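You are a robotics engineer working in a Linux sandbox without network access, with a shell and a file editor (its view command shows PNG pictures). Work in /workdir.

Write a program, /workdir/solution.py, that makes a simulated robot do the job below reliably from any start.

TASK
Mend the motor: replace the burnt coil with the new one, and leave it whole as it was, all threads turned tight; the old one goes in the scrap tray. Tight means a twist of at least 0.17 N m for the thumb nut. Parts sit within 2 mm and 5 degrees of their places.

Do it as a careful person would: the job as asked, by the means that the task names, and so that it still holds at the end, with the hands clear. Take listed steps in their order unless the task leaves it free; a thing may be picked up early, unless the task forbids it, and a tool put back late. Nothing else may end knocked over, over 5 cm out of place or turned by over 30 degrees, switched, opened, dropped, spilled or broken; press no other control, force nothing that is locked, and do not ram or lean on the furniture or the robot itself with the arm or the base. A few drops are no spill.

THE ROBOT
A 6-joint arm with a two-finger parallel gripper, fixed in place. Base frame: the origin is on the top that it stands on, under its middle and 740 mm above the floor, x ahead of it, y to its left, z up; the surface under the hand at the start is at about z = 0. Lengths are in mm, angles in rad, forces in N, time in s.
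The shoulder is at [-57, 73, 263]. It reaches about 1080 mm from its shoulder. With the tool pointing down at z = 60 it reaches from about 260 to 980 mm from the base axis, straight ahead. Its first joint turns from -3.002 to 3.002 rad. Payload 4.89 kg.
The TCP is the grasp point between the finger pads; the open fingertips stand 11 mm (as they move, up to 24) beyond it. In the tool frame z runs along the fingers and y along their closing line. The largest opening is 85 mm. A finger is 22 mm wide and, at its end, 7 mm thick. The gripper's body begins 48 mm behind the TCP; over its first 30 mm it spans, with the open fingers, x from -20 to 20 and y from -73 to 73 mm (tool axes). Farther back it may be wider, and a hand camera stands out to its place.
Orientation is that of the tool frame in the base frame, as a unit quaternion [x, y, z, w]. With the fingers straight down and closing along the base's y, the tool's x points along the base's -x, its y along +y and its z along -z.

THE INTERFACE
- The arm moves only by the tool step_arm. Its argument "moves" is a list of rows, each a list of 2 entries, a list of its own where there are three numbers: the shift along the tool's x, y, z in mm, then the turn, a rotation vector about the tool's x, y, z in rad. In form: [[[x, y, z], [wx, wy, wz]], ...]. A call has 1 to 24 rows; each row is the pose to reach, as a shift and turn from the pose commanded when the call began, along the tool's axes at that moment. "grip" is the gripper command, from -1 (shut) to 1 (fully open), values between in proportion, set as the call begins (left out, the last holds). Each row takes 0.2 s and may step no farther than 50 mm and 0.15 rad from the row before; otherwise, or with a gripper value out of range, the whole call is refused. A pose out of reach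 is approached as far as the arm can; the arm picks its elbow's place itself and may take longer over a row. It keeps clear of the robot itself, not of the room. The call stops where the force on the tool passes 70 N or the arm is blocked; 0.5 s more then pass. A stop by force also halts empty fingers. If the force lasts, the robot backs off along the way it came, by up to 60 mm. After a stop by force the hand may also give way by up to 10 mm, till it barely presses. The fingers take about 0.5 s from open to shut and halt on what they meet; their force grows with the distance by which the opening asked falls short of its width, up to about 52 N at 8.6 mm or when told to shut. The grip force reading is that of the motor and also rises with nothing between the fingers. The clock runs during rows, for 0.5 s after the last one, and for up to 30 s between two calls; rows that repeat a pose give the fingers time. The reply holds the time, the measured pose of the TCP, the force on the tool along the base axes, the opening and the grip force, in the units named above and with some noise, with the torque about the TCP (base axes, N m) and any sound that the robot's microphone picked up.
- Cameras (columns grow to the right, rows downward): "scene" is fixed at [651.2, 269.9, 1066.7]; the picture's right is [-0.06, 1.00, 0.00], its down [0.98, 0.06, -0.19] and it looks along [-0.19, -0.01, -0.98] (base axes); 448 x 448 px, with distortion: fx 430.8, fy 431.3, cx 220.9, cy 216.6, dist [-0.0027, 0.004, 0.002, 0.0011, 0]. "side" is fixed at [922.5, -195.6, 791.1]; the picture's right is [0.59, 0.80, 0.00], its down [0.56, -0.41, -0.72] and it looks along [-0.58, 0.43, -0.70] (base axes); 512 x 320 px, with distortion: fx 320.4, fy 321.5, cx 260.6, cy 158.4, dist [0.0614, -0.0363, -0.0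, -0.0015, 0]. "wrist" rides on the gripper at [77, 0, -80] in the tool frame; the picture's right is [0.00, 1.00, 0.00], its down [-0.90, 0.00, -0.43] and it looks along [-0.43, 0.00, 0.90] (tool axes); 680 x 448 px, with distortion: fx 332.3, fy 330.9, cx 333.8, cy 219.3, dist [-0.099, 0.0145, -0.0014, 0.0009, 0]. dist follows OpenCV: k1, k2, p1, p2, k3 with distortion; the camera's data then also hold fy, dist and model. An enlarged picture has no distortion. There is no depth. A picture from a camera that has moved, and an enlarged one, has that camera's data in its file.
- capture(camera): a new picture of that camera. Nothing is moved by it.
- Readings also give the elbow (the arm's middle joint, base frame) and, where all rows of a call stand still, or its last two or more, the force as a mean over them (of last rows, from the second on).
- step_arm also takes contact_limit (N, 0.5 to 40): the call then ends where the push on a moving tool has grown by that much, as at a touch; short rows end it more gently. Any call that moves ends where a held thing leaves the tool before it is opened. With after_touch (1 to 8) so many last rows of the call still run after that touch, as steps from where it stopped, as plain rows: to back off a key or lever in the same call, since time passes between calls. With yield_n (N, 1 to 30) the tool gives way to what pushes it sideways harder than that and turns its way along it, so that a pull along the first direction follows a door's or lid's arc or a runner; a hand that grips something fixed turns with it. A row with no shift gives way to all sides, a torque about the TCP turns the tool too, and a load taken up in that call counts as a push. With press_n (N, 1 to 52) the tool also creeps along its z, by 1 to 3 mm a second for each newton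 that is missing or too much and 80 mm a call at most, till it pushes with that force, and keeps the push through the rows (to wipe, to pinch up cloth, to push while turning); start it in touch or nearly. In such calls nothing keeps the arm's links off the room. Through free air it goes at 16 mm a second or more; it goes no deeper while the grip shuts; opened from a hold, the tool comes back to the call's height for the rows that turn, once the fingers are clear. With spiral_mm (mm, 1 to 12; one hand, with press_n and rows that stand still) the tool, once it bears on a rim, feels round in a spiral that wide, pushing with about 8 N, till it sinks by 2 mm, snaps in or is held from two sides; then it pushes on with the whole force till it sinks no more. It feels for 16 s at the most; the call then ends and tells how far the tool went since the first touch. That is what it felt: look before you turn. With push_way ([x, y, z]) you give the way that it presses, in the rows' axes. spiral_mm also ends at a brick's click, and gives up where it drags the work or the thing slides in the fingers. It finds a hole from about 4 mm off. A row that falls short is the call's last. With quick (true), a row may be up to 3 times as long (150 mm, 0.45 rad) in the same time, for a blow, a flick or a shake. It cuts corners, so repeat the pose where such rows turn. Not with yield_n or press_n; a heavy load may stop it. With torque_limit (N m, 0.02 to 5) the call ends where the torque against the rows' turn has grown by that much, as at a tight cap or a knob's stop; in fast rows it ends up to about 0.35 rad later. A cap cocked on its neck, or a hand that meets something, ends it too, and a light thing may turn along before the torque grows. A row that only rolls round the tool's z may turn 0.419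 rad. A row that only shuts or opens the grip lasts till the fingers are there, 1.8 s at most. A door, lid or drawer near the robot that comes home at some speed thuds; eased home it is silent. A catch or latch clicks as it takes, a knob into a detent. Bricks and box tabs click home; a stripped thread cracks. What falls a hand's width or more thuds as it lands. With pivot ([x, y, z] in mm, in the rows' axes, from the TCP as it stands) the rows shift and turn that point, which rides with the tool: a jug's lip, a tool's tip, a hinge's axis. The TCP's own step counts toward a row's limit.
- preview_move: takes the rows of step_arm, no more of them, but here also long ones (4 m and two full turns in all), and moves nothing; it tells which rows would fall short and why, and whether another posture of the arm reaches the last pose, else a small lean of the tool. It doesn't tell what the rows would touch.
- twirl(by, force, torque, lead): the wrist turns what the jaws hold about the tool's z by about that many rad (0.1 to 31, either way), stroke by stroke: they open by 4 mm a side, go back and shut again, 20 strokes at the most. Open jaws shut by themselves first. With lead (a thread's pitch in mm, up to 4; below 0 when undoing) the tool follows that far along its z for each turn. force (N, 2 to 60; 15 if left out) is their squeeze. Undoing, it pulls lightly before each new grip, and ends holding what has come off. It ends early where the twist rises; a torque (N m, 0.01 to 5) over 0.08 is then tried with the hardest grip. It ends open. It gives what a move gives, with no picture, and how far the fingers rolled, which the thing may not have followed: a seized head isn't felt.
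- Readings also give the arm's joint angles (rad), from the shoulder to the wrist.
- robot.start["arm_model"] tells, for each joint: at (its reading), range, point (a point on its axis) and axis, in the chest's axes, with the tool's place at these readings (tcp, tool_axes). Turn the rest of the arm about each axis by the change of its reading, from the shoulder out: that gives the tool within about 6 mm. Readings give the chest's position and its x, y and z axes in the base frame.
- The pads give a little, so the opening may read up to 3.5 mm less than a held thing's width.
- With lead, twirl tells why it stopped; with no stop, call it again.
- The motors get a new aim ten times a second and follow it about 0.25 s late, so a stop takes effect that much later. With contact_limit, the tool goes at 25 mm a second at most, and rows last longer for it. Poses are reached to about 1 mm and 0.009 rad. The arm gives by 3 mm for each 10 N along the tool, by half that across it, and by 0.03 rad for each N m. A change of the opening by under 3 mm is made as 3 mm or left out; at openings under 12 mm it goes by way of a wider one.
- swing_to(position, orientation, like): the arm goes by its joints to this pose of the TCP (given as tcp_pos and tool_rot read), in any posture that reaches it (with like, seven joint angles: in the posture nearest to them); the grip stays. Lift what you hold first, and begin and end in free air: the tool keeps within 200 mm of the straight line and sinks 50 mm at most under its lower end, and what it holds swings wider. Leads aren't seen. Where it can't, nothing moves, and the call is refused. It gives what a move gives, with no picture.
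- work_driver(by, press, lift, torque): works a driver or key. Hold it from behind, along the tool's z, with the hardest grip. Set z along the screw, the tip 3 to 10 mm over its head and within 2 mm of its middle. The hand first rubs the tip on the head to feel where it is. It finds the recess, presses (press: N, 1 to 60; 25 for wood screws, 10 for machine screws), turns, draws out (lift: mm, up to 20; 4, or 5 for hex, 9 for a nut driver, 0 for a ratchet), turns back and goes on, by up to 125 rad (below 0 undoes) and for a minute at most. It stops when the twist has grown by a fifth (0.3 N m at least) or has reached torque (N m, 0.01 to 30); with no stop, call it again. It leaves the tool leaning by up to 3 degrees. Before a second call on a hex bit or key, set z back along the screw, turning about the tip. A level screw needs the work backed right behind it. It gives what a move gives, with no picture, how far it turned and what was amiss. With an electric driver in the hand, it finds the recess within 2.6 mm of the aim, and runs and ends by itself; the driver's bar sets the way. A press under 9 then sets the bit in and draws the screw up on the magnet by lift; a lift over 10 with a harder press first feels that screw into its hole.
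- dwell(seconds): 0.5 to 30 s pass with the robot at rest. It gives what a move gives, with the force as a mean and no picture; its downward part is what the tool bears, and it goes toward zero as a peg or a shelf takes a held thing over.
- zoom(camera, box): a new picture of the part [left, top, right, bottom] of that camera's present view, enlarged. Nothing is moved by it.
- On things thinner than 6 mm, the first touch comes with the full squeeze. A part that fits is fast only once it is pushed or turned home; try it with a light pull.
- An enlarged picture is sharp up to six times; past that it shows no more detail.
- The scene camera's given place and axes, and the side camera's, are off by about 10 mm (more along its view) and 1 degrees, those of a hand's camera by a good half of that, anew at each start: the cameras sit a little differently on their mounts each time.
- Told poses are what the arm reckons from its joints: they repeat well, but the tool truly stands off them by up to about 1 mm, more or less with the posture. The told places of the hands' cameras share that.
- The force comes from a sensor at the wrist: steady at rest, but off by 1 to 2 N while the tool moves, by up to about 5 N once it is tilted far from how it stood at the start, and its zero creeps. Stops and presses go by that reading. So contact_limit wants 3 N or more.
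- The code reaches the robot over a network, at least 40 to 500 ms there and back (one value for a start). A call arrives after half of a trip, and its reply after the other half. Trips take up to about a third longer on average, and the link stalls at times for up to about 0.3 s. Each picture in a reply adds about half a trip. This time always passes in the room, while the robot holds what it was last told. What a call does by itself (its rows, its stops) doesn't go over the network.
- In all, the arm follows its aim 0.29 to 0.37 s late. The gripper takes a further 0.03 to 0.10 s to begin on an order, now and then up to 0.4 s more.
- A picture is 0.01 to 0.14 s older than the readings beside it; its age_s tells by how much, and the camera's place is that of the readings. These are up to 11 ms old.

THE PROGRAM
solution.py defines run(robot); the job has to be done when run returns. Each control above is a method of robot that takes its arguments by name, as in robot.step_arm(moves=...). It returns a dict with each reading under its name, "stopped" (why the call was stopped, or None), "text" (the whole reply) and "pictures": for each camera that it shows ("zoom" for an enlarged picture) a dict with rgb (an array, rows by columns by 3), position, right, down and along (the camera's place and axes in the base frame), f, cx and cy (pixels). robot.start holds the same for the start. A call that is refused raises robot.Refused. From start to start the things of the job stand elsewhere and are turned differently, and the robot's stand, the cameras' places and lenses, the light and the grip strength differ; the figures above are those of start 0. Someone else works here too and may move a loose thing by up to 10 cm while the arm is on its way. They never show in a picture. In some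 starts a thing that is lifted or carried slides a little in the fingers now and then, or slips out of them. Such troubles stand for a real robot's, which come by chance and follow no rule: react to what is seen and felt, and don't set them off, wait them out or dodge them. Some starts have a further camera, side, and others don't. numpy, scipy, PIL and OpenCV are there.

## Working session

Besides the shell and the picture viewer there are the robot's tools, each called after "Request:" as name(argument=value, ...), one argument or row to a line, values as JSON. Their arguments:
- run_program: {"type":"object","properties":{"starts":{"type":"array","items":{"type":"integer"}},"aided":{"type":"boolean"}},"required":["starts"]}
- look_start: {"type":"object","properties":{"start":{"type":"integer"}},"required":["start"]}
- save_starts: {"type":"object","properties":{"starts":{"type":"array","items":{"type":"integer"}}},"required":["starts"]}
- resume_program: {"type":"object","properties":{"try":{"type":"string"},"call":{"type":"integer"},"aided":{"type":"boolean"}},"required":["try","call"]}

Start 0 reads:
t: 0.0
tcp_pos: [253.9, 562.0, 377.7]
tool_rot: [0.0, 1.0, 0.0, 0.0]
ft_force: [0.0, 0.0, 0.0]
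ft_torque: [0.0, 0.0, 0.0]
width: 85.2
gripper_force: 0.1
joint angles: [1.011, 0.216, 0.0, 1.504, 1.721, 1.571, 1.011]
elbow: [103.0, 81.0, 678.0]
chest position: [-0.1, 0.0, 263.1]
chest axes: [[1.0, 0.0, 0.0], [0.0, 1.0, 0.0], [0.0, 0.0, 1.0]]
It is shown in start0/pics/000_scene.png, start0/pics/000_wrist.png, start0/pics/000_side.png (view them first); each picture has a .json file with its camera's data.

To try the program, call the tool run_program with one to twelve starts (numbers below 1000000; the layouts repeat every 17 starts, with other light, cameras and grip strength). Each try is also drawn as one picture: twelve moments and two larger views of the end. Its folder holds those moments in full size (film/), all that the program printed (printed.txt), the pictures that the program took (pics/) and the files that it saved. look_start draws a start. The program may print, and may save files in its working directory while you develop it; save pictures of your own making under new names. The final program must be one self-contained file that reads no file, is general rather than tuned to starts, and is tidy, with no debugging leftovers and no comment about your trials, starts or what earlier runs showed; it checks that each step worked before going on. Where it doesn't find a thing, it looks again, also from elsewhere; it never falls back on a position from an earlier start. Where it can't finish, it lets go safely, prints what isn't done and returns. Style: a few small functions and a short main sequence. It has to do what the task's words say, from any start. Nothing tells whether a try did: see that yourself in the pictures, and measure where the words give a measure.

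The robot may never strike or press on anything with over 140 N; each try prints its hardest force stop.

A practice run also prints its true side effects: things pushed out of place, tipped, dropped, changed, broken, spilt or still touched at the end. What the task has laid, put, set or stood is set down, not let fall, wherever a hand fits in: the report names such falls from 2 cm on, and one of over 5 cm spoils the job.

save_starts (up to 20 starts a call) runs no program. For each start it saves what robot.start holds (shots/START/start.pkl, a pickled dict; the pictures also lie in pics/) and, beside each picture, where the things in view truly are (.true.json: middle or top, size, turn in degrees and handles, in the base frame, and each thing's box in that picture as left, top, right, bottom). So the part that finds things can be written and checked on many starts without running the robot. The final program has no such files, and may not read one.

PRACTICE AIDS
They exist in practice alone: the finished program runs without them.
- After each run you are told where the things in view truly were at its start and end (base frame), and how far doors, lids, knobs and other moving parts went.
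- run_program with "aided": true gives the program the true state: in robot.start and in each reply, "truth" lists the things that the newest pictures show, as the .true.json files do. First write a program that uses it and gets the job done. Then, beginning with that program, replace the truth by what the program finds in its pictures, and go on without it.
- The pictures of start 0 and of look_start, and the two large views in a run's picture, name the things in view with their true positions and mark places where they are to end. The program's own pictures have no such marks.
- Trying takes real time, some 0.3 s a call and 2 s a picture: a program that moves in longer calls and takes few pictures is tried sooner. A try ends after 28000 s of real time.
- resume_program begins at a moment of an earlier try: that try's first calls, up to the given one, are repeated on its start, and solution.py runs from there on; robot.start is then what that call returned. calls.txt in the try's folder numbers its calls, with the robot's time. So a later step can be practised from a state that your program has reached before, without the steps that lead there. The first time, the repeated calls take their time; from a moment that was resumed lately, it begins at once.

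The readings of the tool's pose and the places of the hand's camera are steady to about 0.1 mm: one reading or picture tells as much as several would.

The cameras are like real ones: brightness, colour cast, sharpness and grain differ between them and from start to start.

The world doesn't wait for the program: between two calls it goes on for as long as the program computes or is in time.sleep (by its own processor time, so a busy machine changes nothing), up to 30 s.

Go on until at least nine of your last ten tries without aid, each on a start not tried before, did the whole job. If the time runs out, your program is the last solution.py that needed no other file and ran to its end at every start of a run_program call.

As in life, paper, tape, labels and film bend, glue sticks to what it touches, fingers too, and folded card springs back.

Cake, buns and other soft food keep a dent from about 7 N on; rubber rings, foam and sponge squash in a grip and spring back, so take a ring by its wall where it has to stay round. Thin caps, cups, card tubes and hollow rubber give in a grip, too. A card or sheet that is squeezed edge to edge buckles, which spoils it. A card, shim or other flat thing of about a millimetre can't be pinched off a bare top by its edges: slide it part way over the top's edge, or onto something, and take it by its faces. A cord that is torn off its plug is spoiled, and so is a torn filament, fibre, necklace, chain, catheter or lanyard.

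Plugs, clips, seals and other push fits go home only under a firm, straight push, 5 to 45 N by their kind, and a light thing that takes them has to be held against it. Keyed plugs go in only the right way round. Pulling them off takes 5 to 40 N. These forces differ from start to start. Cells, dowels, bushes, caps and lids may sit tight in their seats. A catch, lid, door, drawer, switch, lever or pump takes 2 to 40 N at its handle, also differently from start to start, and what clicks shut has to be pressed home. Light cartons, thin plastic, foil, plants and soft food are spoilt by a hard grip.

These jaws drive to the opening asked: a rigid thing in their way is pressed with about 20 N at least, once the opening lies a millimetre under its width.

```bash
cd /workdir && ls -laR . | head -50 && cat start0/pics/*.json; nproc; free -g; python3 -c "import numpy, scipy, cv2, PIL; print(numpy.__version__, scipy.__version__, cv2.__version__, PIL.__version__)"
```

```text
.:
total 16
drwxr-xr-x  4 agent agent 4096 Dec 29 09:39 .
drwxr-xr-x 22 root  root  4096 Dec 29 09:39 ..
drwxr-xr-x  2 agent agent 4096 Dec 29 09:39 pics
drwxr-xr-x  3 agent agent 4096 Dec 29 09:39 start0

./pics:
total 8
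drwxr-xr-x 2 agent agent 4096 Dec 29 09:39 .
drwxr-xr-x 4 agent agent 4096 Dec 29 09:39 ..

./start0:
total 12
drwxr-xr-x 3 agent agent 4096 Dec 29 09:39 .
drwxr-xr-x 4 agent agent 4096 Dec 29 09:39 ..
drwxr-xr-x 2 agent agent 4096 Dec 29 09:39 pics

./start0/pics:
total 884
drwxr-xr-x 2 agent agent   4096 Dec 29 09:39 .
drwxr-xr-x 3 agent agent   4096 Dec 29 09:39 ..
-rw-r--r-- 1 agent agent    271 Jan  1  1970 000_scene.json
-rw-r--r-- 1 agent agent 287193 Jan  1  1970 000_scene.png
-rw-r--r-- 1 agent agent    271 Jan  1  1970 000_side.json
-rw-r--r-- 1 agent agent 249783 Jan  1  1970 000_side.png
-rw-r--r-- 1 agent agent    270 Jan  1  1970 000_wrist.json
-rw-r--r-- 1 agent agent 342284 Jan  1  1970 000_wrist.png
{"position": [651.2, 269.9, 1066.7], "right": [-0.0607, 0.9982, 0.0], "down": [0.9795, 0.0596, -0.1923], "along": [-0.192, -0.0117, -0.9813], "f": 430.8, "cx": 220.9, "cy": 216.6, "fy": 431.3, "dist": [-0.0027, 0.004, 0.002, 0.0011, 0], "model": "radial", "age_s": 0.106}{"position": [922.5, -195.6, 791.1], "right": [0.5945, 0.8041, 0.0], "down": [0.559, -0.4134, -0.7188], "along": [-0.5779, 0.4273, -0.6953], "f": 320.4, "cx": 260.6, "cy": 158.4, "fy": 321.5, "dist": [0.0614, -0.0363, -0.0, -0.0015, 0], "model": "radial", "age_s": 0.101}{"position": [177.2, 562.1, 457.6], "right": [-0.0006, 1.0, 0.0011], "down": [0.9027, 0.0001, 0.4302], "along": [0.4302, 0.0013, -0.9027], "f": 332.3, "cx": 333.8, "cy": 219.3, "fy": 330.9, "dist": [-0.099, 0.0145, -0.0014, 0.0009, 0], "model": "radial", "age_s": 0.046}2
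               total        used        free      shared  buff/cache   available
Mem:               3           0           3           0           0           3
Swap:              0           0           0
2.3.5 1.16.1 4.12.0 12.3.0
```

View /workdir/start0/pics/000_scene.png

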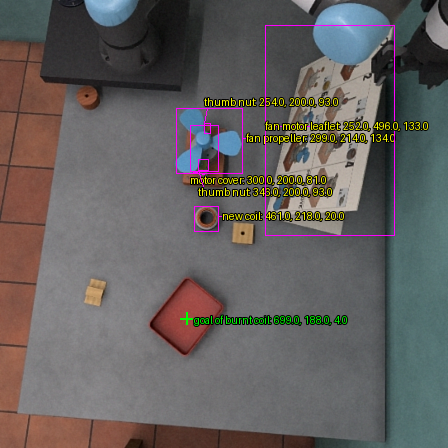

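View /workdir/start0/pics/000_wrist.png

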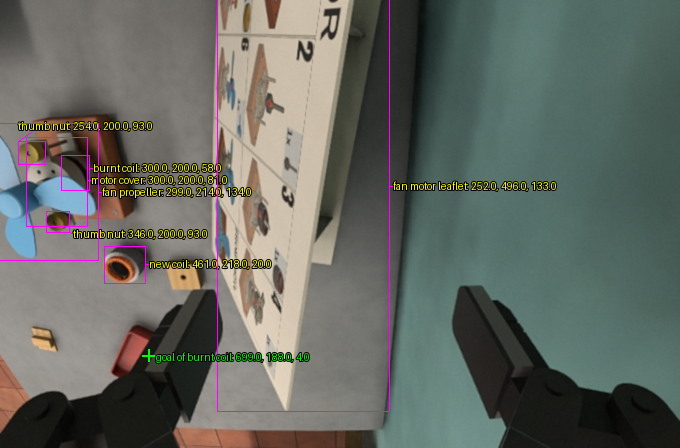

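View /workdir/start0/pics/000_side.png

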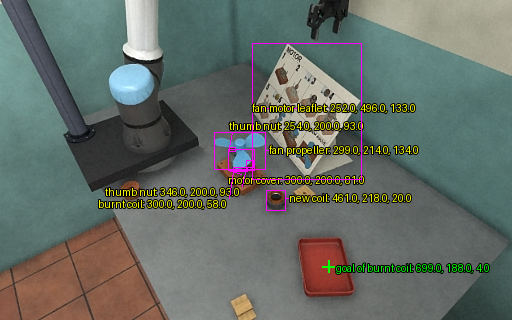

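Request:
save_starts(
  starts=[0,1,2,3,4,5,6,7,8,9,10,11,12,13,14,15,16],
)

```text
shots/0: start.pkl, pics/000_scene.true.json, pics/000_wrist.true.json, pics/000_side.true.json
shots/1: start.pkl, pics/000_scene.true.json, pics/000_wrist.true.json, pics/000_side.true.json
shots/2: start.pkl, pics/000_scene.true.json, pics/000_wrist.true.json, pics/000_side.true.json
shots/3: start.pkl, pics/000_scene.true.json, pics/000_wrist.true.json, pics/000_side.true.json
shots/4: start.pkl, pics/000_scene.true.json, pics/000_wrist.true.json, pics/000_side.true.json
shots/5: start.pkl, pics/000_scene.true.json, pics/000_wrist.true.json, pics/000_side.true.json
shots/6: start.pkl, pics/000_scene.true.json, pics/000_wrist.true.json, pics/000_side.true.json
shots/7: start.pkl, pics/000_scene.true.json, pics/000_wrist.true.json, pics/000_side.true.json
shots/8: start.pkl, pics/000_scene.true.json, pics/000_wrist.true.json, pics/000_side.true.json
shots/9: start.pkl, pics/000_scene.true.json, pics/000_wrist.true.json, pics/000_side.true.json
shots/10: start.pkl, pics/000_scene.true.json, pics/000_wrist.true.json, pics/000_side.true.json
shots/11: start.pkl, pics/000_scene.true.json, pics/000_wrist.true.json, pics/000_side.true.json
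shots/12: start.pkl, pics/000_scene.true.json, pics/000_wrist.true.json, pics/000_side.true.json
shots/13: start.pkl, pics/000_scene.true.json, pics/000_wrist.true.json, pics/000_side.true.json
shots/14: start.pkl, pics/000_scene.true.json, pics/000_wrist.true.json, pics/000_side.true.json
shots/15: start.pkl, pics/000_scene.true.json, pics/000_wrist.true.json, pics/000_side.true.json
shots/16: start.pkl, pics/000_scene.true.json, pics/000_wrist.true.json, pics/000_side.true.json
```

```bash
cd /workdir && ls shots/0 shots/0/pics; cat shots/0/pics/000_scene.true.json; echo; cat shots/0/pics/000_wrist.true.json; python3 -c "
import pickle
d=pickle.load(open('shots/0/start.pkl','rb'))
for k,v in d.items():
    if k=='pictures':
        for c,p in v.items(): print(c,{a:(b if a!='rgb' else b.shape) for a,b in p.items()})
    else: print(k,v)
"
```

```text
shots/0:
pics
start.pkl

shots/0/pics:
000_scene.json
000_scene.png
000_scene.true.json
000_side.json
000_side.png
000_side.true.json
000_wrist.json
000_wrist.png
000_wrist.true.json
{"time_s": 0.0, "things": [{"name": "new coil", "centre": [461.0, 218.0, 20.0], "size": [58.0, 58.0, 40.0], "yaw": 20.0, "tilt": 0, "foot_top_z": [0.0, 40.0], "box": [194, 206, 218, 231]}, {"name": "motor cover", "centre": [300.0, 200.0, 81.0], "size": [116.0, 66.0, 35.0], "yaw": 0.0, "tilt": 0, "foot_top_z": [63.0, 98.0], "box": [190, 125, 218, 171]}, {"name": "thumb nut", "centre": [254.0, 200.0, 93.0], "size": [25.0, 25.0, 16.0], "yaw": 0.0, "tilt": 0, "foot_top_z": [85.0, 101.0], "box": [204, 123, 210, 133]}, {"name": "thumb nut", "centre": [346.0, 200.0, 93.0], "size": [25.0, 25.0, 16.0], "yaw": 0.0, "tilt": 0, "foot_top_z": [85.0, 101.0], "box": [198, 159, 208, 170]}, {"name": "fan propeller", "centre": [299.0, 214.0, 134.0], "size": [161.0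, 149.0, 36.0], "yaw": 0.0, "tilt": 0, "foot_top_z": [116.0, 152.0], "box": [176, 108, 242, 173]}, {"name": "burnt coil", "centre": [300.0, 200.0, 58.0], "size": [58.0, 58.0, 40.0], "yaw": 0.0, "tilt": 0, "foot_top_z": [38.0, 78.0]}, {"name": "motor scrap", "top": [699.0, 188.0, 4.0], "size": [144.0, 114.0], "yaw": -34.0}, {"name": "fan motor leaflet", "centre": [252.0, 496.0, 133.0], "size": [420.0, 193.0, 265.0], "yaw": -10.0, "tilt": 0, "foot_top_z": [0.0, 265.0], "box": [265, 25, 394, 235]}]}
{"time_s": 0.0, "things": [{"name": "new coil", "centre": [461.0, 218.0, 20.0], "size": [58.0, 58.0, 40.0], "yaw": 20.0, "tilt": 0, "foot_top_z": [0.0, 40.0], "box": [104, 246, 145, 283]}, {"name": "motor cover", "centre": [300.0, 200.0, 81.0], "size": [116.0, 66.0, 35.0], "yaw": 0.0, "tilt": 0, "foot_top_z": [63.0, 98.0], "box": [26, 137, 87, 226]}, {"name": "thumb nut", "centre": [254.0, 200.0, 93.0], "size": [25.0, 25.0, 16.0], "yaw": 0.0, "tilt": 0, "foot_top_z": [85.0, 101.0], "box": [18, 141, 45, 164]}, {"name": "thumb nut", "centre": [346.0, 200.0, 93.0], "size": [25.0, 25.0, 16.0], "yaw": 0.0, "tilt": 0, "foot_top_z": [85.0, 101.0], "box": [46, 211, 69, 232]}, {"name": "fan propeller", "centre": [299.0, 214.0, 134.0], "size": [161.0, 149.0, 36.0], "yaw": 0.0, "tilt": 0, "foot_top_z": [116.0, 152.0], "box": [-27, 123, 98, 260]}, {"name": "burnt coil", "centre": [300.0, 200.0, 58.0], "size": [58.0, 58.0, 40.0], "yaw": 0.0, "tilt": 0, "foot_top_z": [38.0, 78.0], "box": [61, 155, 89, 190]}, {"name": "motor scrap", "top": [699.0, 188.0, 4.0], "size": [144.0, 114.0], "yaw": -34.0}, {"name": "fan motor leaflet", "centre": [252.0, 496.0, 133.0], "size": [420.0, 193.0, 265.0], "yaw": -10.0, "tilt": 0, "foot_top_z": [0.0, 265.0], "box": [217, -35, 389, 411]}]}stopped None
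text t: 0.0
tcp_pos: [253.9, 562.0, 377.7]
tool_rot: [0.0, 1.0, 0.0, 0.0]
ft_force: [0.0, 0.0, 0.0]
ft_torque: [0.0, 0.0, 0.0]
width: 85.2
gripper_force: 0.1
joint angles: [1.011, 0.216, 0.0, 1.504, 1.721, 1.571, 1.011]
elbow: [103.0, 81.0, 678.0]
chest position: [-0.1, 0.0, 263.1]
chest axes: [[1.0, 0.0, 0.0], [0.0, 1.0, 0.0], [0.0, 0.0, 1.0]]
t 0.0
tcp_pos [253.9, 562.0, 377.7]
tool_rot [0.0, 1.0, 0.0, 0.0]
ft_force [0.0, 0.0, 0.0]
ft_torque [0.0, 0.0, 0.0]
width 85.2
gripper_force 0.1
joint angles [1.011, 0.216, 0.0, 1.504, 1.721, 1.571, 1.011]
elbow [103.0, 81.0, 678.0]
chest position [-0.1, 0.0, 263.1]
chest axes [[1.0, 0.0, 0.0], [0.0, 1.0, 0.0], [0.0, 0.0, 1.0]]
scene {'position': array([ 651.2,  269.9, 1066.7]), 'right': array([-0.0607,  0.9982,  0.    ]), 'down': array([ 0.9795,  0.0596, -0.1923]), 'along': array([-0.192 , -0.0117, -0.9813]), 'f': 430.8, 'cx': 220.9, 'cy': 216.6, 'fy': 431.3, 'dist': array([-0.0027,  0.004 ,  0.002 ,  0.0011,  0.    ]), 'model': 'radial', 'age_s': 0.106, 'rgb': (448, 448, 3)}
wrist {'position': array([177.2, 562.1, 457.6]), 'right': array([-6.0e-04,  1.0e+00,  1.1e-03]), 'down': array([9.027e-01, 1.000e-04, 4.302e-01]), 'along': array([ 0.4302,  0.0013, -0.9027]), 'f': 332.3, 'cx': 333.8, 'cy': 219.3, 'fy': 330.9, 'dist': array([-0.099 ,  0.0145, -0.0014,  0.0009,  0.    ]), 'model': 'radial', 'age_s': 0.046, 'rgb': (448, 680, 3)}
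side {'position': array([ 922.5, -195.6,  791.1]), 'right': array([0.5945, 0.8041, 0.    ]), 'down': array([ 0.559 , -0.4134, -0.7188]), 'along': array([-0.5779,  0.4273, -0.6953]), 'f': 320.4, 'cx': 260.6, 'cy': 158.4, 'fy': 321.5, 'dist': array([ 0.0614, -0.0363, -0.    , -0.0015,  0.    ]), 'model': 'radial', 'age_s': 0.101, 'rgb': (320, 512, 3)}
arm_model {'at': [1.01107, 0.21694, 0.0, 1.5036, 1.72055, 1.5708, 1.01089], 'range': [[-2.96706, 2.96706], [-1.65806, 1.95477], [0.0, 0.0], [0.03491, 2.86234], [-1.15192, 4.76475], [-2.96706, 2.96706], [-3.05433, 3.05433]], 'point': [[60.0, 0.0, 0.0], [-56.9, 73.3, 0.0], [-56.9, 73.3, 0.0], [102.6, 81.2, 415.1], [308.4, 409.7, 356.6], [200.8, 477.1, 356.6], [253.9, 561.9, 256.6]], 'axis': [[0.0, 0.0, 1.0], [-0.8474, 0.5309, 0.0], [0.0, 0.0, 0.0], [-0.8474, 0.5309, 0.0], [0.8474, -0.5309, 0.0], [-0.5309, -0.8474, 0.0], [0.0, 0.0, -1.0]], 'slides': [False, False, False, False, False, False, False], 'tcp': [253.9, 561.9, 114.6], 'tool_axes': [[-1.0, -0.0001, 0.0], [-0.0001, 1.0, 0.0], [0.0, 0.0, -1.0]]}
```

```bash
cd /workdir && mkdir -p v && python3 -c "
import pickle, numpy as np, cv2, json
ims=[]
for i in range(17):
    d=pickle.load(open(f'shots/{i}/start.pkl','rb'))
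    p=d['pictures']
    print(i,d['tcp_pos'],d['tool_rot'],{c:(p[c]['rgb'].shape,p[c]['position'],p[c]['f']) for c in p})
    im=p['scene']['rgb'].copy()
    cv2.putText(im,str(i),(5,20),0,0.7,(255,255,0),2)
    ims.append(cv2.resize(im,(448,448)))
ims.append(ims[0]*0)
a=np.vstack([np.hstack(ims[r*3:r*3+3]) for r in range(3)])
b=np.vstack([np.hstack(ims[9+r*3:9+r*3+3]) for r in range(3)])
cv2.imwrite('v/a.png',a[...,::-1]);cv2.imwrite('v/b.png',b[...,::-1])
"
```

```text
0 [253.9, 562.0, 377.7] [0.0, 1.0, 0.0, 0.0] {'scene': ((448, 448, 3), array([ 651.2,  269.9, 1066.7]), 430.8), 'wrist': ((448, 680, 3), array([177.2, 562.1, 457.6]), 332.3), 'side': ((320, 512, 3), array([ 922.5, -195.6,  791.1]), 320.4)}
1 [455.6, -84.1, 374.0] [0.0, 1.0, 0.0, 0.0] {'scene': ((448, 448, 3), array([ 670. , -153.4, 1370.8]), 616.7), 'wrist': ((448, 680, 3), array([378.3, -84.3, 454.1]), 332.3), 'side': ((320, 512, 3), array([1421.9, -220.5,  988.9]), 423.4)}
2 [590.8, 261.6, 431.8] [0.001, 1.0, 0.0, 0.001] {'scene': ((448, 448, 3), array([207.8, 191.3, 996.1]), 616.7), 'wrist': ((448, 680, 3), array([513.9, 262.3, 511.8]), 332.3), 'side': ((320, 512, 3), array([ -54.1, -608.7,  906.4]), 423.4)}
3 [411.0, 356.7, 416.7] [0.0, 1.0, 0.001, -0.001] {'scene': ((448, 448, 3), array([ 594.1,  -56.1, 1042.7]), 541.8), 'wrist': ((448, 680, 3), array([334. , 356.7, 496.9]), 332.3), 'side': ((320, 512, 3), array([1000.3, -324.2,  682. ]), 410.3)}
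4 [579.5, 227.6, 328.8] [0.0, 1.0, 0.0, 0.0] {'scene': ((448, 448, 3), array([ 548.6,  446. , 1057.1]), 458.0), 'wrist': ((448, 680, 3), array([502.3, 227.8, 408.8]), 332.3), 'side': ((320, 512, 3), array([1450.9, -233.4,  867.4]), 423.4)}
5 [201.1, 408.8, 417.8] [-0.001, 1.0, 0.0, 0.0] {'scene': ((448, 448, 3), array([ 695.6,  -56.4, 1308.5]), 581.1), 'wrist': ((448, 680, 3), array([124.1, 408.6, 497.9]), 332.3), 'side': ((320, 512, 3), array([1000.4, -130.9,  654.1]), 324.7)}
6 [283.8, 382.1, 374.2] [0.001, 1.0, -0.001, 0.0] {'scene': ((448, 448, 3), array([1057.3,  385.8,  915.6]), 447.3), 'wrist': ((448, 680, 3), array([207. , 382.6, 454.2]), 332.3), 'side': ((320, 512, 3), array([ 554.4, -185. , 1054.1]), 421.7)}
7 [346.5, 449.1, 355.1] [0.0, 1.0, 0.0, 0.0] {'scene': ((448, 448, 3), array([ 473.6,   89.1, 1063.8]), 483.0), 'wrist': ((448, 680, 3), array([269.7, 448.8, 435.1]), 332.3), 'side': ((320, 512, 3), array([1091.3, -426.2, 1142.6]), 423.4)}
8 [544.9, -69.2, 436.9] [0.0, 1.0, 0.001, 0.0] {'scene': ((448, 448, 3), array([ 193.9,  110.5, 1011.9]), 529.8), 'wrist': ((448, 680, 3), array([468.2, -69.3, 516.8]), 332.3), 'side': ((320, 512, 3), array([ 986. , -250.5,  808.8]), 421.2)}
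9 [187.7, 467.4, 431.4] [-0.003, 1.0, -0.001, 0.001] {'scene': ((448, 448, 3), array([ 374.1,  -15.7, 1093.4]), 490.2), 'wrist': ((448, 680, 3), array([110.6, 467.2, 510.9]), 332.3), 'side': ((320, 512, 3), array([1000.7, -140.4,  920.7]), 334.1)}
10 [383.4, 265.8, 392.2] [0.0, 1.0, 0.001, -0.001] {'scene': ((448, 448, 3), array([ 824.7, -164. , 1369.5]), 616.7), 'wrist': ((448, 680, 3), array([306.1, 265.8, 472.4]), 332.3), 'side': ((320, 512, 3), array([1268. , -167.1,  734.1]), 362.6)}
11 [597.2, 186.7, 349.1] [0.0, 1.0, 0.0, 0.001] {'scene': ((448, 448, 3), array([ 584.5,  327.6, 1054.4]), 464.8), 'wrist': ((448, 680, 3), array([520. , 187.2, 428.9]), 332.3), 'side': ((320, 512, 3), array([ 1.2165e+03, -1.0000e-01,  7.2560e+02]), 351.0)}
12 [205.8, 480.3, 427.9] [0.001, 1.0, 0.001, 0.0] {'scene': ((448, 448, 3), array([ 416.9,  215.8, 1126.7]), 616.7), 'wrist': ((448, 680, 3), array([129. , 480.5, 508. ]), 332.3), 'side': ((320, 512, 3), array([1164.2, -128.6,  810.4]), 308.7)}
13 [479.8, 414.9, 329.6] [0.0, 1.0, 0.0, 0.0] {'scene': ((448, 448, 3), array([ 776.3,   62.2, 1339.1]), 616.7), 'wrist': ((448, 680, 3), array([403.3, 414.9, 409.4]), 332.3), 'side': ((320, 512, 3), array([1346.4, -317.8, 1388.6]), 423.4)}
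14 [434.4, -57.6, 375.7] [0.001, 1.0, 0.0, 0.0] {'scene': ((448, 448, 3), array([ 472.3,    4.5, 1004.6]), 535.2), 'wrist': ((448, 680, 3), array([357.5, -58. , 455.7]), 332.3), 'side': ((320, 512, 3), array([1364.7, -271.4,  875.5]), 423.4)}
15 [604.9, 122.0, 381.6] [0.001, 1.0, 0.0, 0.0] {'scene': ((448, 448, 3), array([ 263.5,  273.6, 1028.7]), 436.3), 'wrist': ((448, 680, 3), array([527.5, 122.2, 461.6]), 332.3), 'side': ((320, 512, 3), array([ 870.6, -240. ,  707.7]), 374.4)}
16 [541.7, -76.7, 421.3] [0.0, 1.0, 0.0, 0.0] {'scene': ((448, 448, 3), array([1444.2, -459.1,  896.4]), 616.7), 'wrist': ((448, 680, 3), array([464.7, -77. , 501.5]), 332.3), 'side': ((320, 512, 3), array([  -5.2, -664.5,  896.2]), 423.4)}
```

View /workdir/v/a.png

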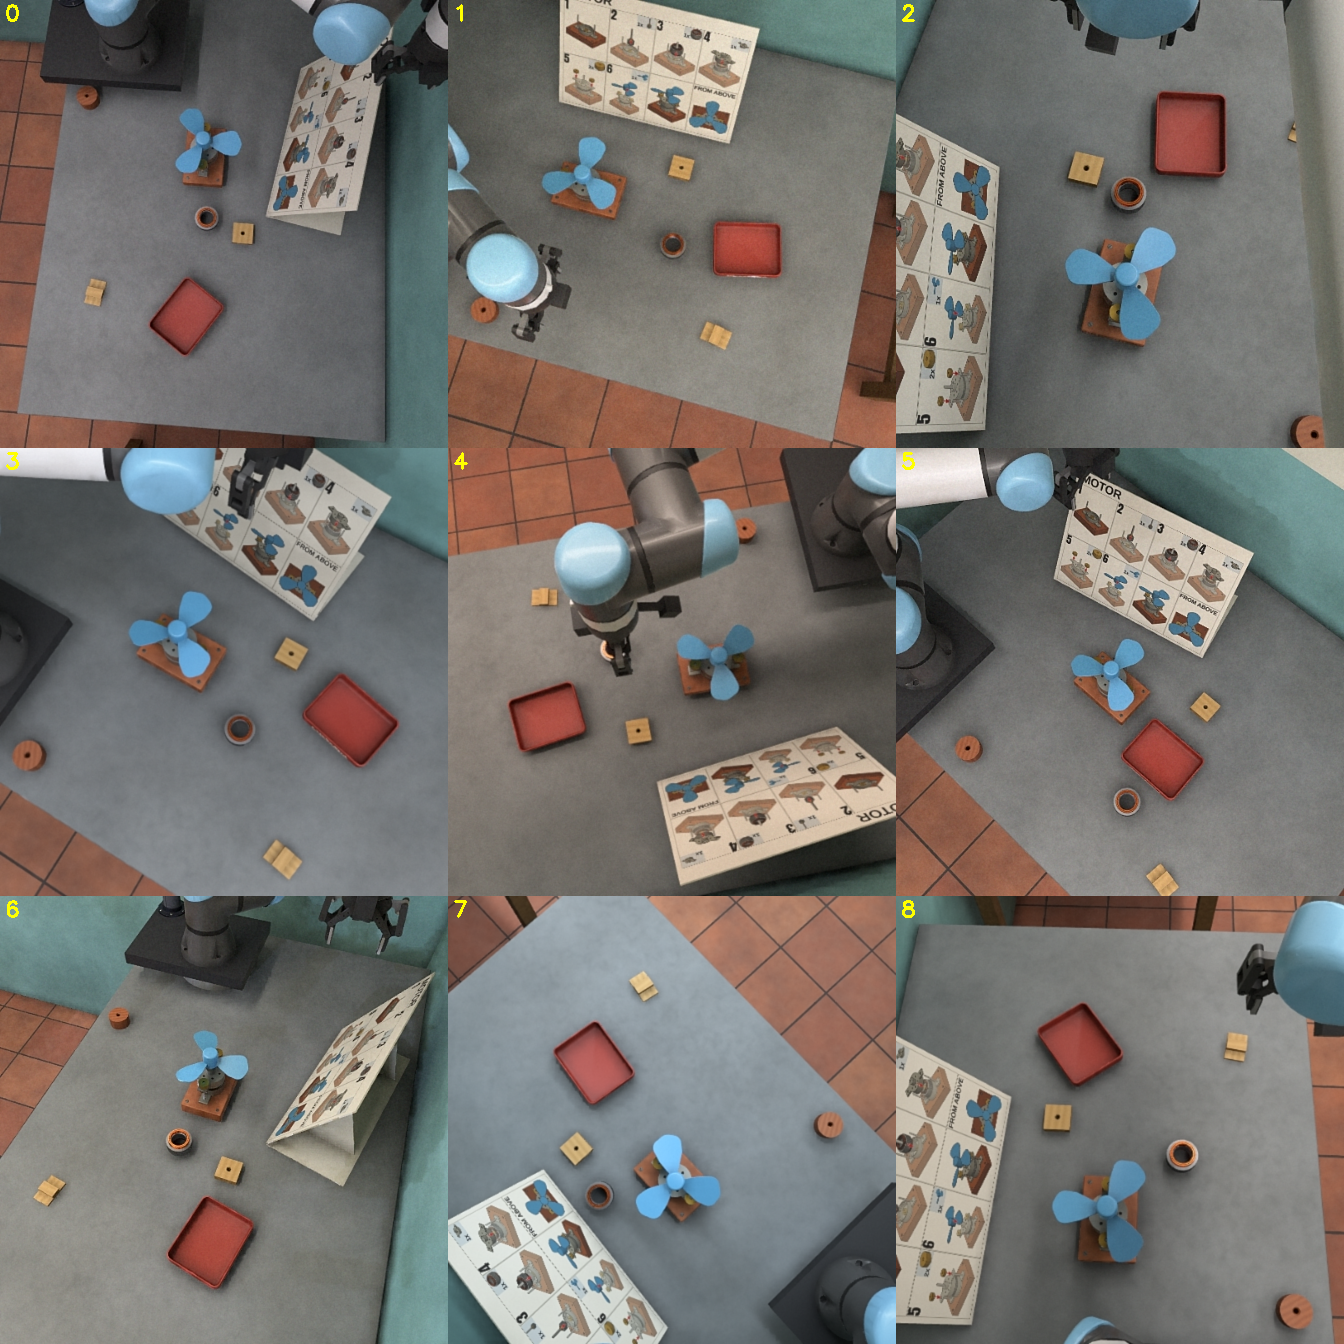

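View /workdir/v/b.png

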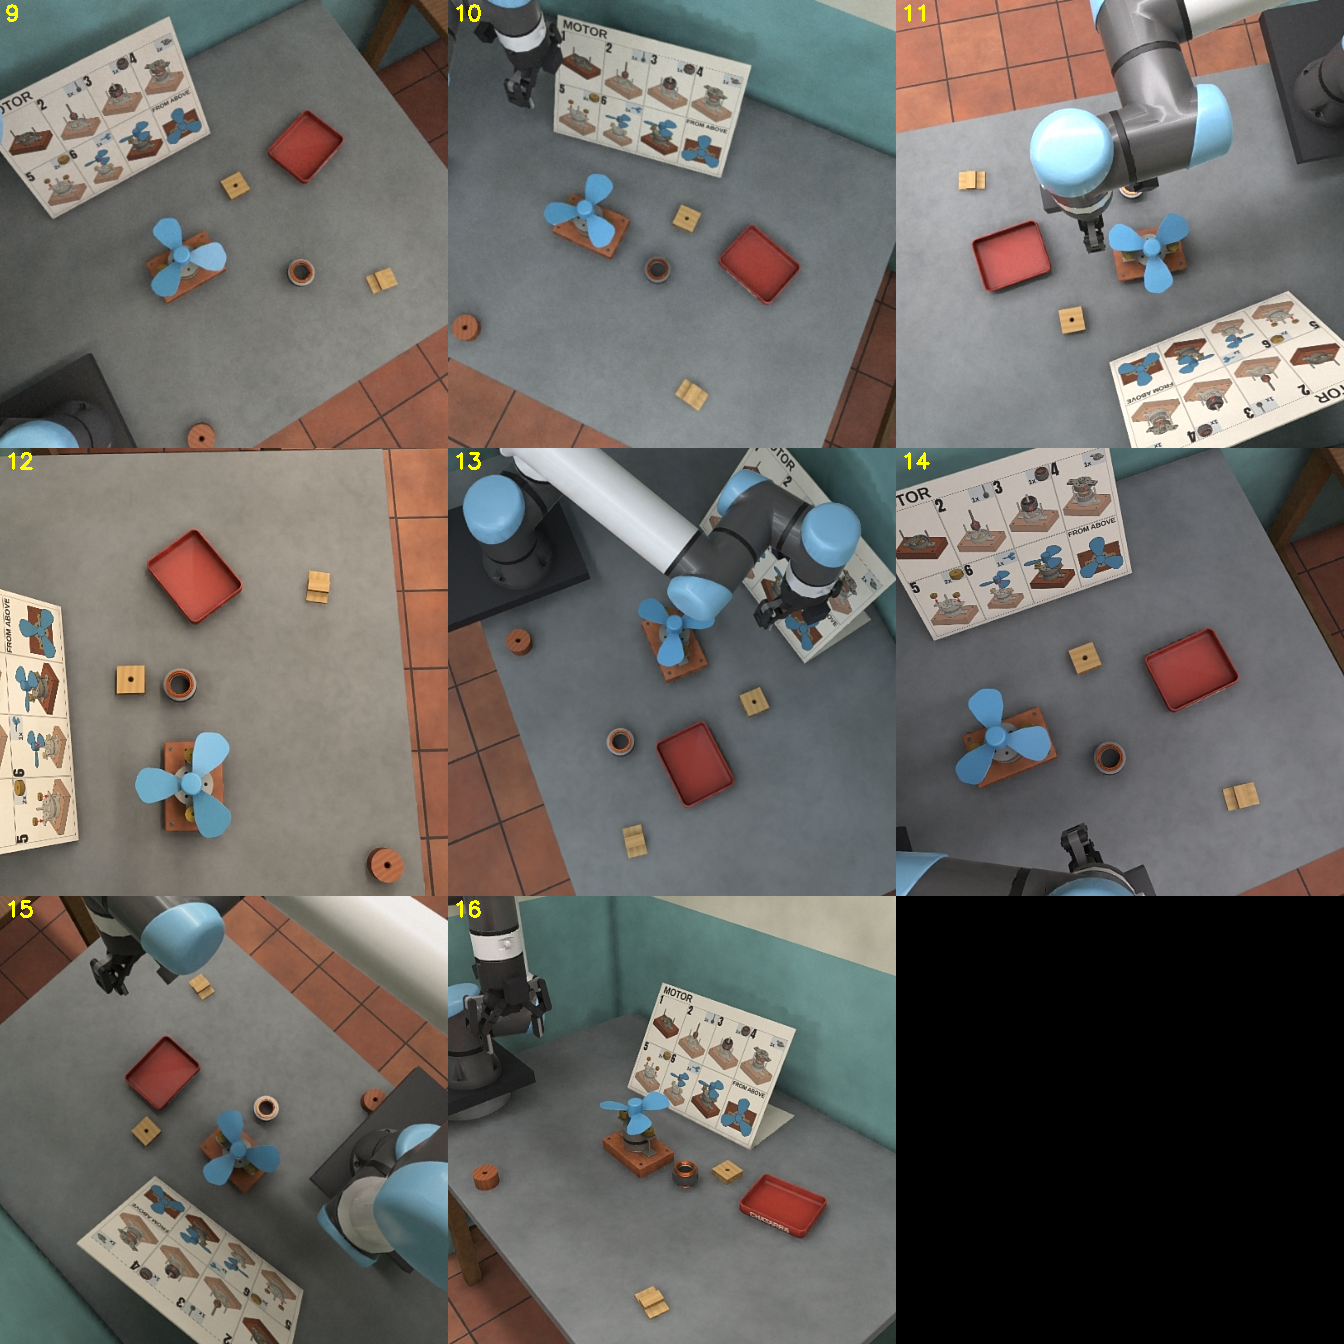

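```bash
cd /workdir && python3 -c "
import json,glob
for i in range(17):
    T={}
    for c in ['scene','side','wrist']:
        for t in json.load(open(f'shots/{i}/pics/000_{c}.true.json'))['things']:
            T[(t['name'],tuple(t.get('centre',t.get('top'))))]=t
    print('---',i)
    for k,t in sorted(T.items()): print('  ',k[0],k[1],t['size'],t['yaw'],t.get('foot_top_z'))
"
```

```text
--- 0
   burnt coil (300.0, 200.0, 58.0) [58.0, 58.0, 40.0] 0.0 [38.0, 78.0]
   fan motor leaflet (252.0, 496.0, 133.0) [420.0, 193.0, 265.0] -10.0 [0.0, 265.0]
   fan propeller (299.0, 214.0, 134.0) [161.0, 149.0, 36.0] 0.0 [116.0, 152.0]
   motor cover (300.0, 200.0, 81.0) [116.0, 66.0, 35.0] 0.0 [63.0, 98.0]
   motor scrap (699.0, 188.0, 4.0) [144.0, 114.0] -34.0 None
   new coil (461.0, 218.0, 20.0) [58.0, 58.0, 40.0] 20.0 [0.0, 40.0]
   thumb nut (254.0, 200.0, 93.0) [25.0, 25.0, 16.0] 0.0 [85.0, 101.0]
   thumb nut (346.0, 200.0, 93.0) [25.0, 25.0, 16.0] 0.0 [85.0, 101.0]
--- 1
   burnt coil (400.0, 200.0, 58.0) [58.0, 58.0, 40.0] 0.0 [38.0, 78.0]
   fan propeller (399.0, 214.0, 134.0) [161.0, 149.0, 36.0] 0.0 [116.0, 152.0]
   motor cover (400.0, 200.0, 81.0) [116.0, 66.0, 35.0] 0.0 [63.0, 98.0]
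   motor scrap (782.0, 161.0, 4.0) [144.0, 114.0] 13.0 None
   new coil (619.0, 125.0, 20.0) [58.0, 58.0, 40.0] -139.0 [0.0, 40.0]
   pivot block (260.0, -120.0, 15.0) [54.0, 54.0, 30.0] -14.0 [0.0, 30.0]
   thumb nut (354.0, 200.0, 93.0) [25.0, 25.0, 16.0] 0.0 [85.0, 101.0]
   thumb nut (446.0, 200.0, 93.0) [25.0, 25.0, 16.0] 0.0 [85.0, 101.0]
--- 2
   burnt coil (400.0, 200.0, 58.0) [58.0, 58.0, 40.0] 0.0 [38.0, 78.0]
   fan propeller (399.0, 214.0, 134.0) [161.0, 149.0, 36.0] 0.0 [116.0, 152.0]
   motor cover (400.0, 200.0, 81.0) [116.0, 66.0, 35.0] 0.0 [63.0, 98.0]
   motor scrap (695.0, 152.0, 4.0) [144.0, 114.0] 11.0 None
   new coil (558.0, 229.0, 20.0) [58.0, 58.0, 40.0] 166.0 [0.0, 40.0]
   rotor stand (590.0, 310.0, 8.0) [50.0, 50.0, 16.0] 0.0 [0.0, 16.0]
   thumb nut (354.0, 200.0, 93.0) [25.0, 25.0, 16.0] 0.0 [85.0, 101.0]
   thumb nut (446.0, 200.0, 93.0) [25.0, 25.0, 16.0] 0.0 [85.0, 101.0]
--- 3
   burnt coil (350.0, 200.0, 58.0) [58.0, 58.0, 40.0] 0.0 [38.0, 78.0]
   fan motor leaflet (350.0, 522.0, 133.0) [420.0, 193.0, 265.0] -8.0 [0.0, 265.0]
   fan propeller (349.0, 214.0, 134.0) [161.0, 149.0, 36.0] 0.0 [116.0, 152.0]
   motor cover (350.0, 200.0, 81.0) [116.0, 66.0, 35.0] 0.0 [63.0, 98.0]
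   motor scrap (701.0, 248.0, 4.0) [144.0, 114.0] -13.0 None
   new coil (528.0, 122.0, 20.0) [58.0, 58.0, 40.0] -177.0 [0.0, 40.0]
   rotor stand (540.0, 310.0, 8.0) [50.0, 50.0, 16.0] 0.0 [0.0, 16.0]
   thumb nut (304.0, 200.0, 93.0) [25.0, 25.0, 16.0] 0.0 [85.0, 101.0]
   thumb nut (396.0, 200.0, 93.0) [25.0, 25.0, 16.0] 0.0 [85.0, 101.0]
--- 4
   burnt coil (400.0, 250.0, 58.0) [58.0, 58.0, 40.0] 0.0 [38.0, 78.0]
   fan propeller (399.0, 264.0, 134.0) [161.0, 149.0, 36.0] 0.0 [116.0, 152.0]
   motor cover (400.0, 250.0, 81.0) [116.0, 66.0, 35.0] 0.0 [63.0, 98.0]
   motor scrap (785.0, 293.0, 4.0) [144.0, 114.0] 8.0 None
   new coil (616.0, 170.0, 20.0) [58.0, 58.0, 40.0] -91.0 [0.0, 40.0]
   rotor stand (590.0, 360.0, 8.0) [50.0, 50.0, 16.0] 0.0 [0.0, 16.0]
   scrap tray (785.0, 293.0, 13.0) [150.0, 120.0, 25.0] 8.0 [0.0, 25.0]
   thumb nut (354.0, 250.0, 93.0) [25.0, 25.0, 16.0] 0.0 [85.0, 101.0]
   thumb nut (446.0, 250.0, 93.0) [25.0, 25.0, 16.0] 0.0 [85.0, 101.0]
   washer rest (760.0, 10.0, 7.0) [60.0, 40.0, 14.0] -9.0 [0.0, 14.0]
--- 5
   burnt coil (400.0, 250.0, 58.0) [58.0, 58.0, 40.0] 0.0 [38.0, 78.0]
   fan motor leaflet (282.0, 503.0, 133.0) [420.0, 193.0, 265.0] 12.0 [0.0, 265.0]
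   fan propeller (399.0, 264.0, 134.0) [161.0, 149.0, 36.0] 0.0 [116.0, 152.0]
   motor cover (400.0, 250.0, 81.0) [116.0, 66.0, 35.0] 0.0 [63.0, 98.0]
   motor scrap (595.0, 202.0, 4.0) [144.0, 114.0] 0.0 None
   new coil (599.0, 79.0, 20.0) [58.0, 58.0, 40.0] -1.0 [0.0, 40.0]
   thumb nut (354.0, 250.0, 93.0) [25.0, 25.0, 16.0] 0.0 [85.0, 101.0]
   thumb nut (446.0, 250.0, 93.0) [25.0, 25.0, 16.0] 0.0 [85.0, 101.0]
--- 6
   burnt coil (450.0, 150.0, 58.0) [58.0, 58.0, 40.0] 0.0 [38.0, 78.0]
   fan motor leaflet (364.0, 459.0, 133.0) [420.0, 193.0, 265.0] -13.0 [0.0, 265.0]
   fan propeller (449.0, 164.0, 134.0) [161.0, 149.0, 36.0] 0.0 [116.0, 152.0]
   motor cover (450.0, 150.0, 81.0) [116.0, 66.0, 35.0] 0.0 [63.0, 98.0]
   motor scrap (799.0, 277.0, 4.0) [144.0, 114.0] -11.0 None
   new coil (616.0, 134.0, 20.0) [58.0, 58.0, 40.0] 125.0 [0.0, 40.0]
   thumb nut (404.0, 150.0, 93.0) [25.0, 25.0, 16.0] 0.0 [85.0, 101.0]
   thumb nut (496.0, 150.0, 93.0) [25.0, 25.0, 16.0] 0.0 [85.0, 101.0]
--- 7
   burnt coil (450.0, 100.0, 58.0) [58.0, 58.0, 40.0] 0.0 [38.0, 78.0]
   fan motor leaflet (452.0, 401.0, 133.0) [420.0, 193.0, 265.0] -3.0 [0.0, 265.0]
   fan propeller (449.0, 114.0, 134.0) [161.0, 149.0, 36.0] 0.0 [116.0, 152.0]
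   motor cover (450.0, 100.0, 81.0) [116.0, 66.0, 35.0] 0.0 [63.0, 98.0]
   motor scrap (752.0, 57.0, 4.0) [144.0, 114.0] -7.0 None
   new coil (532.0, 238.0, 20.0) [58.0, 58.0, 40.0] 112.0 [0.0, 40.0]
   thumb nut (404.0, 100.0, 93.0) [25.0, 25.0, 16.0] 0.0 [85.0, 101.0]
   thumb nut (496.0, 100.0, 93.0) [25.0, 25.0, 16.0] 0.0 [85.0, 101.0]
--- 8
   burnt coil (350.0, 150.0, 58.0) [58.0, 58.0, 40.0] 0.0 [38.0, 78.0]
   fan propeller (349.0, 164.0, 134.0) [161.0, 149.0, 36.0] 0.0 [116.0, 152.0]
   motor cover (350.0, 150.0, 81.0) [116.0, 66.0, 35.0] 0.0 [63.0, 98.0]
   motor scrap (699.0, 227.0, 4.0) [144.0, 114.0] 37.0 None
   new coil (471.0, 21.0, 20.0) [58.0, 58.0, 40.0] -139.0 [0.0, 40.0]
   thumb nut (304.0, 150.0, 93.0) [25.0, 25.0, 16.0] 0.0 [85.0, 101.0]
   thumb nut (396.0, 150.0, 93.0) [25.0, 25.0, 16.0] 0.0 [85.0, 101.0]
--- 9
   burnt coil (400.0, 200.0, 58.0) [58.0, 58.0, 40.0] 0.0 [38.0, 78.0]
   fan motor leaflet (396.0, 551.0, 133.0) [420.0, 193.0, 265.0] 1.0 [0.0, 265.0]
   fan propeller (399.0, 214.0, 134.0) [161.0, 149.0, 36.0] 0.0 [116.0, 152.0]
   motor cover (400.0, 200.0, 81.0) [116.0, 66.0, 35.0] 0.0 [63.0, 98.0]
   motor scrap (784.0, 310.0, 4.0) [144.0, 114.0] 18.0 None
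   new coil (610.0, 62.0, 20.0) [58.0, 58.0, 40.0] 176.0 [0.0, 40.0]
   thumb nut (354.0, 200.0, 93.0) [25.0, 25.0, 16.0] 0.0 [85.0, 101.0]
   thumb nut (446.0, 200.0, 93.0) [25.0, 25.0, 16.0] 0.0 [85.0, 101.0]
--- 10
   burnt coil (500.0, 150.0, 58.0) [58.0, 58.0, 40.0] 0.0 [38.0, 78.0]
   fan motor leaflet (499.0, 453.0, 133.0) [420.0, 193.0, 265.0] 8.0 [0.0, 265.0]
   fan propeller (499.0, 164.0, 134.0) [161.0, 149.0, 36.0] 0.0 [116.0, 152.0]
   motor cover (500.0, 150.0, 81.0) [116.0, 66.0, 35.0] 0.0 [63.0, 98.0]
   motor scrap (883.0, 229.0, 4.0) [144.0, 114.0] -18.0 None
   new coil (682.0, 119.0, 20.0) [58.0, 58.0, 40.0] -68.0 [0.0, 40.0]
   thumb nut (454.0, 150.0, 93.0) [25.0, 25.0, 16.0] 0.0 [85.0, 101.0]
   thumb nut (546.0, 150.0, 93.0) [25.0, 25.0, 16.0] 0.0 [85.0, 101.0]
--- 11
   burnt coil (498.0, 251.0, 58.0) [58.0, 58.0, 40.0] 0.0 [38.0, 78.0]
   fan propeller (496.0, 265.0, 134.0) [161.0, 149.0, 36.0] 0.0 [116.0, 152.0]
   motor cover (498.0, 251.0, 81.0) [116.0, 66.0, 35.0] 0.0 [63.0, 98.0]
   motor scrap (794.0, 199.0, 4.0) [144.0, 114.0] 8.0 None
   new coil (504.0, 97.0, 20.0) [58.0, 58.0, 40.0] -35.0 [0.0, 40.0]
   rotor stand (688.0, 361.0, 8.0) [50.0, 50.0, 16.0] 0.0 [0.0, 16.0]
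   scrap tray (794.0, 199.0, 13.0) [150.0, 120.0, 25.0] 8.0 [0.0, 25.0]
   thumb nut (452.0, 251.0, 93.0) [25.0, 25.0, 16.0] 0.0 [85.0, 101.0]
   thumb nut (544.0, 251.0, 93.0) [25.0, 25.0, 16.0] 0.0 [85.0, 101.0]
--- 12
   burnt coil (450.0, 250.0, 58.0) [58.0, 58.0, 40.0] 0.0 [38.0, 78.0]
   fan propeller (449.0, 264.0, 134.0) [161.0, 149.0, 36.0] 0.0 [116.0, 152.0]
   motor cover (450.0, 250.0, 81.0) [116.0, 66.0, 35.0] 0.0 [63.0, 98.0]
   motor scrap (833.0, 241.0, 4.0) [144.0, 114.0] 37.0 None
   new coil (625.0, 271.0, 20.0) [58.0, 58.0, 40.0] 59.0 [0.0, 40.0]
   thumb nut (404.0, 250.0, 93.0) [25.0, 25.0, 16.0] 0.0 [85.0, 101.0]
   thumb nut (496.0, 250.0, 93.0) [25.0, 25.0, 16.0] 0.0 [85.0, 101.0]
--- 13
   fan motor leaflet (277.0, 560.0, 133.0) [420.0, 193.0, 265.0] 11.0 [0.0, 265.0]
   fan propeller (349.0, 264.0, 134.0) [161.0, 149.0, 36.0] 0.0 [116.0, 152.0]
   motor cover (350.0, 250.0, 81.0) [116.0, 66.0, 35.0] 0.0 [63.0, 98.0]
   motor scrap (614.0, 185.0, 4.0) [144.0, 114.0] -177.0 None
   new coil (512.0, 58.0, 20.0) [58.0, 58.0, 40.0] -63.0 [0.0, 40.0]
   rotor stand (540.0, 360.0, 8.0) [50.0, 50.0, 16.0] 0.0 [0.0, 16.0]
   scrap tray (614.0, 185.0, 13.0) [150.0, 120.0, 25.0] -177.0 [0.0, 25.0]
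   thumb nut (304.0, 250.0, 93.0) [25.0, 25.0, 16.0] 0.0 [85.0, 101.0]
   thumb nut (396.0, 250.0, 93.0) [25.0, 25.0, 16.0] 0.0 [85.0, 101.0]
--- 14
   burnt coil (350.0, 200.0, 58.0) [58.0, 58.0, 40.0] 0.0 [38.0, 78.0]
   fan propeller (349.0, 214.0, 134.0) [161.0, 149.0, 36.0] 0.0 [116.0, 152.0]
   motor cover (350.0, 200.0, 81.0) [116.0, 66.0, 35.0] 0.0 [63.0, 98.0]
   motor scrap (722.0, 211.0, 4.0) [144.0, 114.0] 4.0 None
   new coil (513.0, 111.0, 20.0) [58.0, 58.0, 40.0] -18.0 [0.0, 40.0]
   pivot block (210.0, -120.0, 15.0) [54.0, 54.0, 30.0] -14.0 [0.0, 30.0]
   thumb nut (304.0, 200.0, 93.0) [25.0, 25.0, 16.0] 0.0 [85.0, 101.0]
   thumb nut (396.0, 200.0, 93.0) [25.0, 25.0, 16.0] 0.0 [85.0, 101.0]
--- 15
   burnt coil (300.0, 200.0, 58.0) [58.0, 58.0, 40.0] 0.0 [38.0, 78.0]
   fan propeller (299.0, 214.0, 134.0) [161.0, 149.0, 36.0] 0.0 [116.0, 152.0]
   motor cover (300.0, 200.0, 81.0) [116.0, 66.0, 35.0] 0.0 [63.0, 98.0]
   motor scrap (565.0, 184.0, 4.0) [144.0, 114.0] -88.0 None
   new coil (327.0, 75.0, 20.0) [58.0, 58.0, 40.0] 76.0 [0.0, 40.0]
   rotor stand (490.0, 310.0, 8.0) [50.0, 50.0, 16.0] 0.0 [0.0, 16.0]
   scrap tray (565.0, 184.0, 13.0) [150.0, 120.0, 25.0] -88.0 [0.0, 25.0]
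   thumb nut (254.0, 200.0, 93.0) [25.0, 25.0, 16.0] 0.0 [85.0, 101.0]
   thumb nut (346.0, 200.0, 93.0) [25.0, 25.0, 16.0] 0.0 [85.0, 101.0]
   washer rest (660.0, -40.0, 7.0) [60.0, 40.0, 14.0] -9.0 [0.0, 14.0]
--- 16
   burnt coil (498.0, 201.0, 58.0) [58.0, 58.0, 40.0] 0.0 [38.0, 78.0]
   fan propeller (497.0, 215.0, 134.0) [161.0, 149.0, 36.0] 0.0 [116.0, 152.0]
   motor cover (498.0, 201.0, 81.0) [116.0, 66.0, 35.0] 0.0 [63.0, 98.0]
   motor scrap (844.0, 321.0, 4.0) [144.0, 114.0] 15.0 None
   new coil (642.0, 225.0, 20.0) [58.0, 58.0, 40.0] -114.0 [0.0, 40.0]
   pivot block (358.0, -119.0, 15.0) [54.0, 54.0, 30.0] -14.0 [0.0, 30.0]
   thumb nut (452.0, 201.0, 93.0) [25.0, 25.0, 16.0] 0.0 [85.0, 101.0]
   thumb nut (544.0, 201.0, 93.0) [25.0, 25.0, 16.0] 0.0 [85.0, 101.0]
```

```bash
mkdir -p /workdir/dev && cd /workdir && cat > dev/base.py <<'EOF'
import numpy as np, cv2, pickle, time
from scipy.spatial.transform import Rotation as Rot

DOWN = np.diag([-1.0, 1.0, -1.0])
def Rz(a): return Rot.from_rotvec([0,0,a]).as_matrix()
def down(yaw): return Rz(yaw) @ DOWN

class Arm:
    def __init__(s, robot):
        s.r = robot; s.last = robot.start; s.n=0
        s.sync()
    def sync(s):
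        s.p = np.array(s.last['tcp_pos'], float); s.R = Rot.from_quat(s.last['tool_rot']).as_matrix()
    def log(s, tag):
        l=s.last
        print(tag, 't',l['t'],'p',l['tcp_pos'],'yaw',round(float(np.degrees(np.arctan2(*(Rot.from_quat(l['tool_rot']).as_matrix()@DOWN)[[1,0],0]))),1),'F',l['ft_force'],'T',l['ft_torque'],'w',l['width'],'g',l['gripper_force'],'stop',l['stopped'], list(l.get('pictures',{})))
    def go(s, p=None, R=None, step=45, rstep=0.14, hold=0, tag='go', **kw):
        p = s.p if p is None else np.array(p,float); R = s.R if R is None else R
        while True:
            d = s.R.T @ (p - s.p); w = Rot.from_matrix(s.R.T @ R).as_rotvec()
            n = max(1, int(np.ceil(max(np.linalg.norm(d)/step, np.linalg.norm(w)/rstep))))
            m = min(n, 24-hold)
            rows = [[(d*k/n).tolist(), (w*k/n).tolist()] for k in range(1, m+1)]
            rows += [rows[-1]]*hold
            s.last = s.r.step_arm(moves=rows, **kw)
            s.log(tag)
            if s.last['stopped']:
                print(s.last['text']); s.sync(); return s.last
            s.p = s.p + s.R @ (d*m/n); s.R = s.R @ Rot.from_rotvec(w*m/n).as_matrix()
            if m == n: return s.last
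    def save(s, name, rep):
        pickle.dump({k:v for k,v in rep.items()}, open(name+'.pkl','wb'))
    def cam_pose(s, target, dist, az, el):
        """tool pose so that the wrist camera looks at target from azimuth az (direction camera->target), el below horizontal"""
        along = np.array([np.cos(az)*np.cos(el), np.sin(az)*np.cos(el), -np.sin(el)])
        right = np.array([-np.sin(az), np.cos(az), 0])
        return None
EOF
cat > dev/ex1.py <<'EOF'
def look_pose(target, dist, az, el):
    along = np.array([np.cos(az)*np.cos(el), np.sin(az)*np.cos(el), -np.sin(el)])
    right = np.array([-np.sin(az), np.cos(az), 0])
    dn = np.cross(along, right)
    C = np.array([right, dn, along]).T
    Ct = np.array([[0,1,0],[-0.9027,0,-0.4302],[-0.4302,0,0.9027]]).T
    R = C @ Ct.T
    cam = np.array(target) - dist*along
    return cam - R @ np.array([77,0,-80.]), R

def run(robot):
    a = Arm(robot)
    M = np.array([400,200,0.])
    r = robot.zoom(camera='scene', box=[100,0,320,150]); print(r['text']); print({k:v for k,v in r['pictures']['zoom'].items() if k!='rgb'}, r['pictures']['zoom']['rgb'].shape)
    a.go([400,100,350], down(0)); print(a.last['text'])
    a.go([400,200,300], down(0))
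    robot.capture(camera='wrist')
    robot.zoom(camera='wrist', box=[230,120,440,330])
    a.go([400,250,330], down(np.pi/2))
    robot.capture(camera='wrist')
    a.go([400,330,330], down(np.pi/2))
    robot.capture(camera='wrist')
    for az, el in [(np.pi/2, 0.6),(np.pi/4,0.6),(-np.pi/4,0.8)]:
        p,R = look_pose(M+[0,0,80], 330, az, el)
        print(p)
        a.go([p[0],p[1],330], R)
        a.go(p,R)
        robot.capture(camera='wrist')
        robot.zoom(camera='wrist', box=[220,130,440,310])
        a.go([p[0],p[1],330], R)
EOF
cat dev/base.py dev/ex1.py > solution.py
```

```text
(no output)
```

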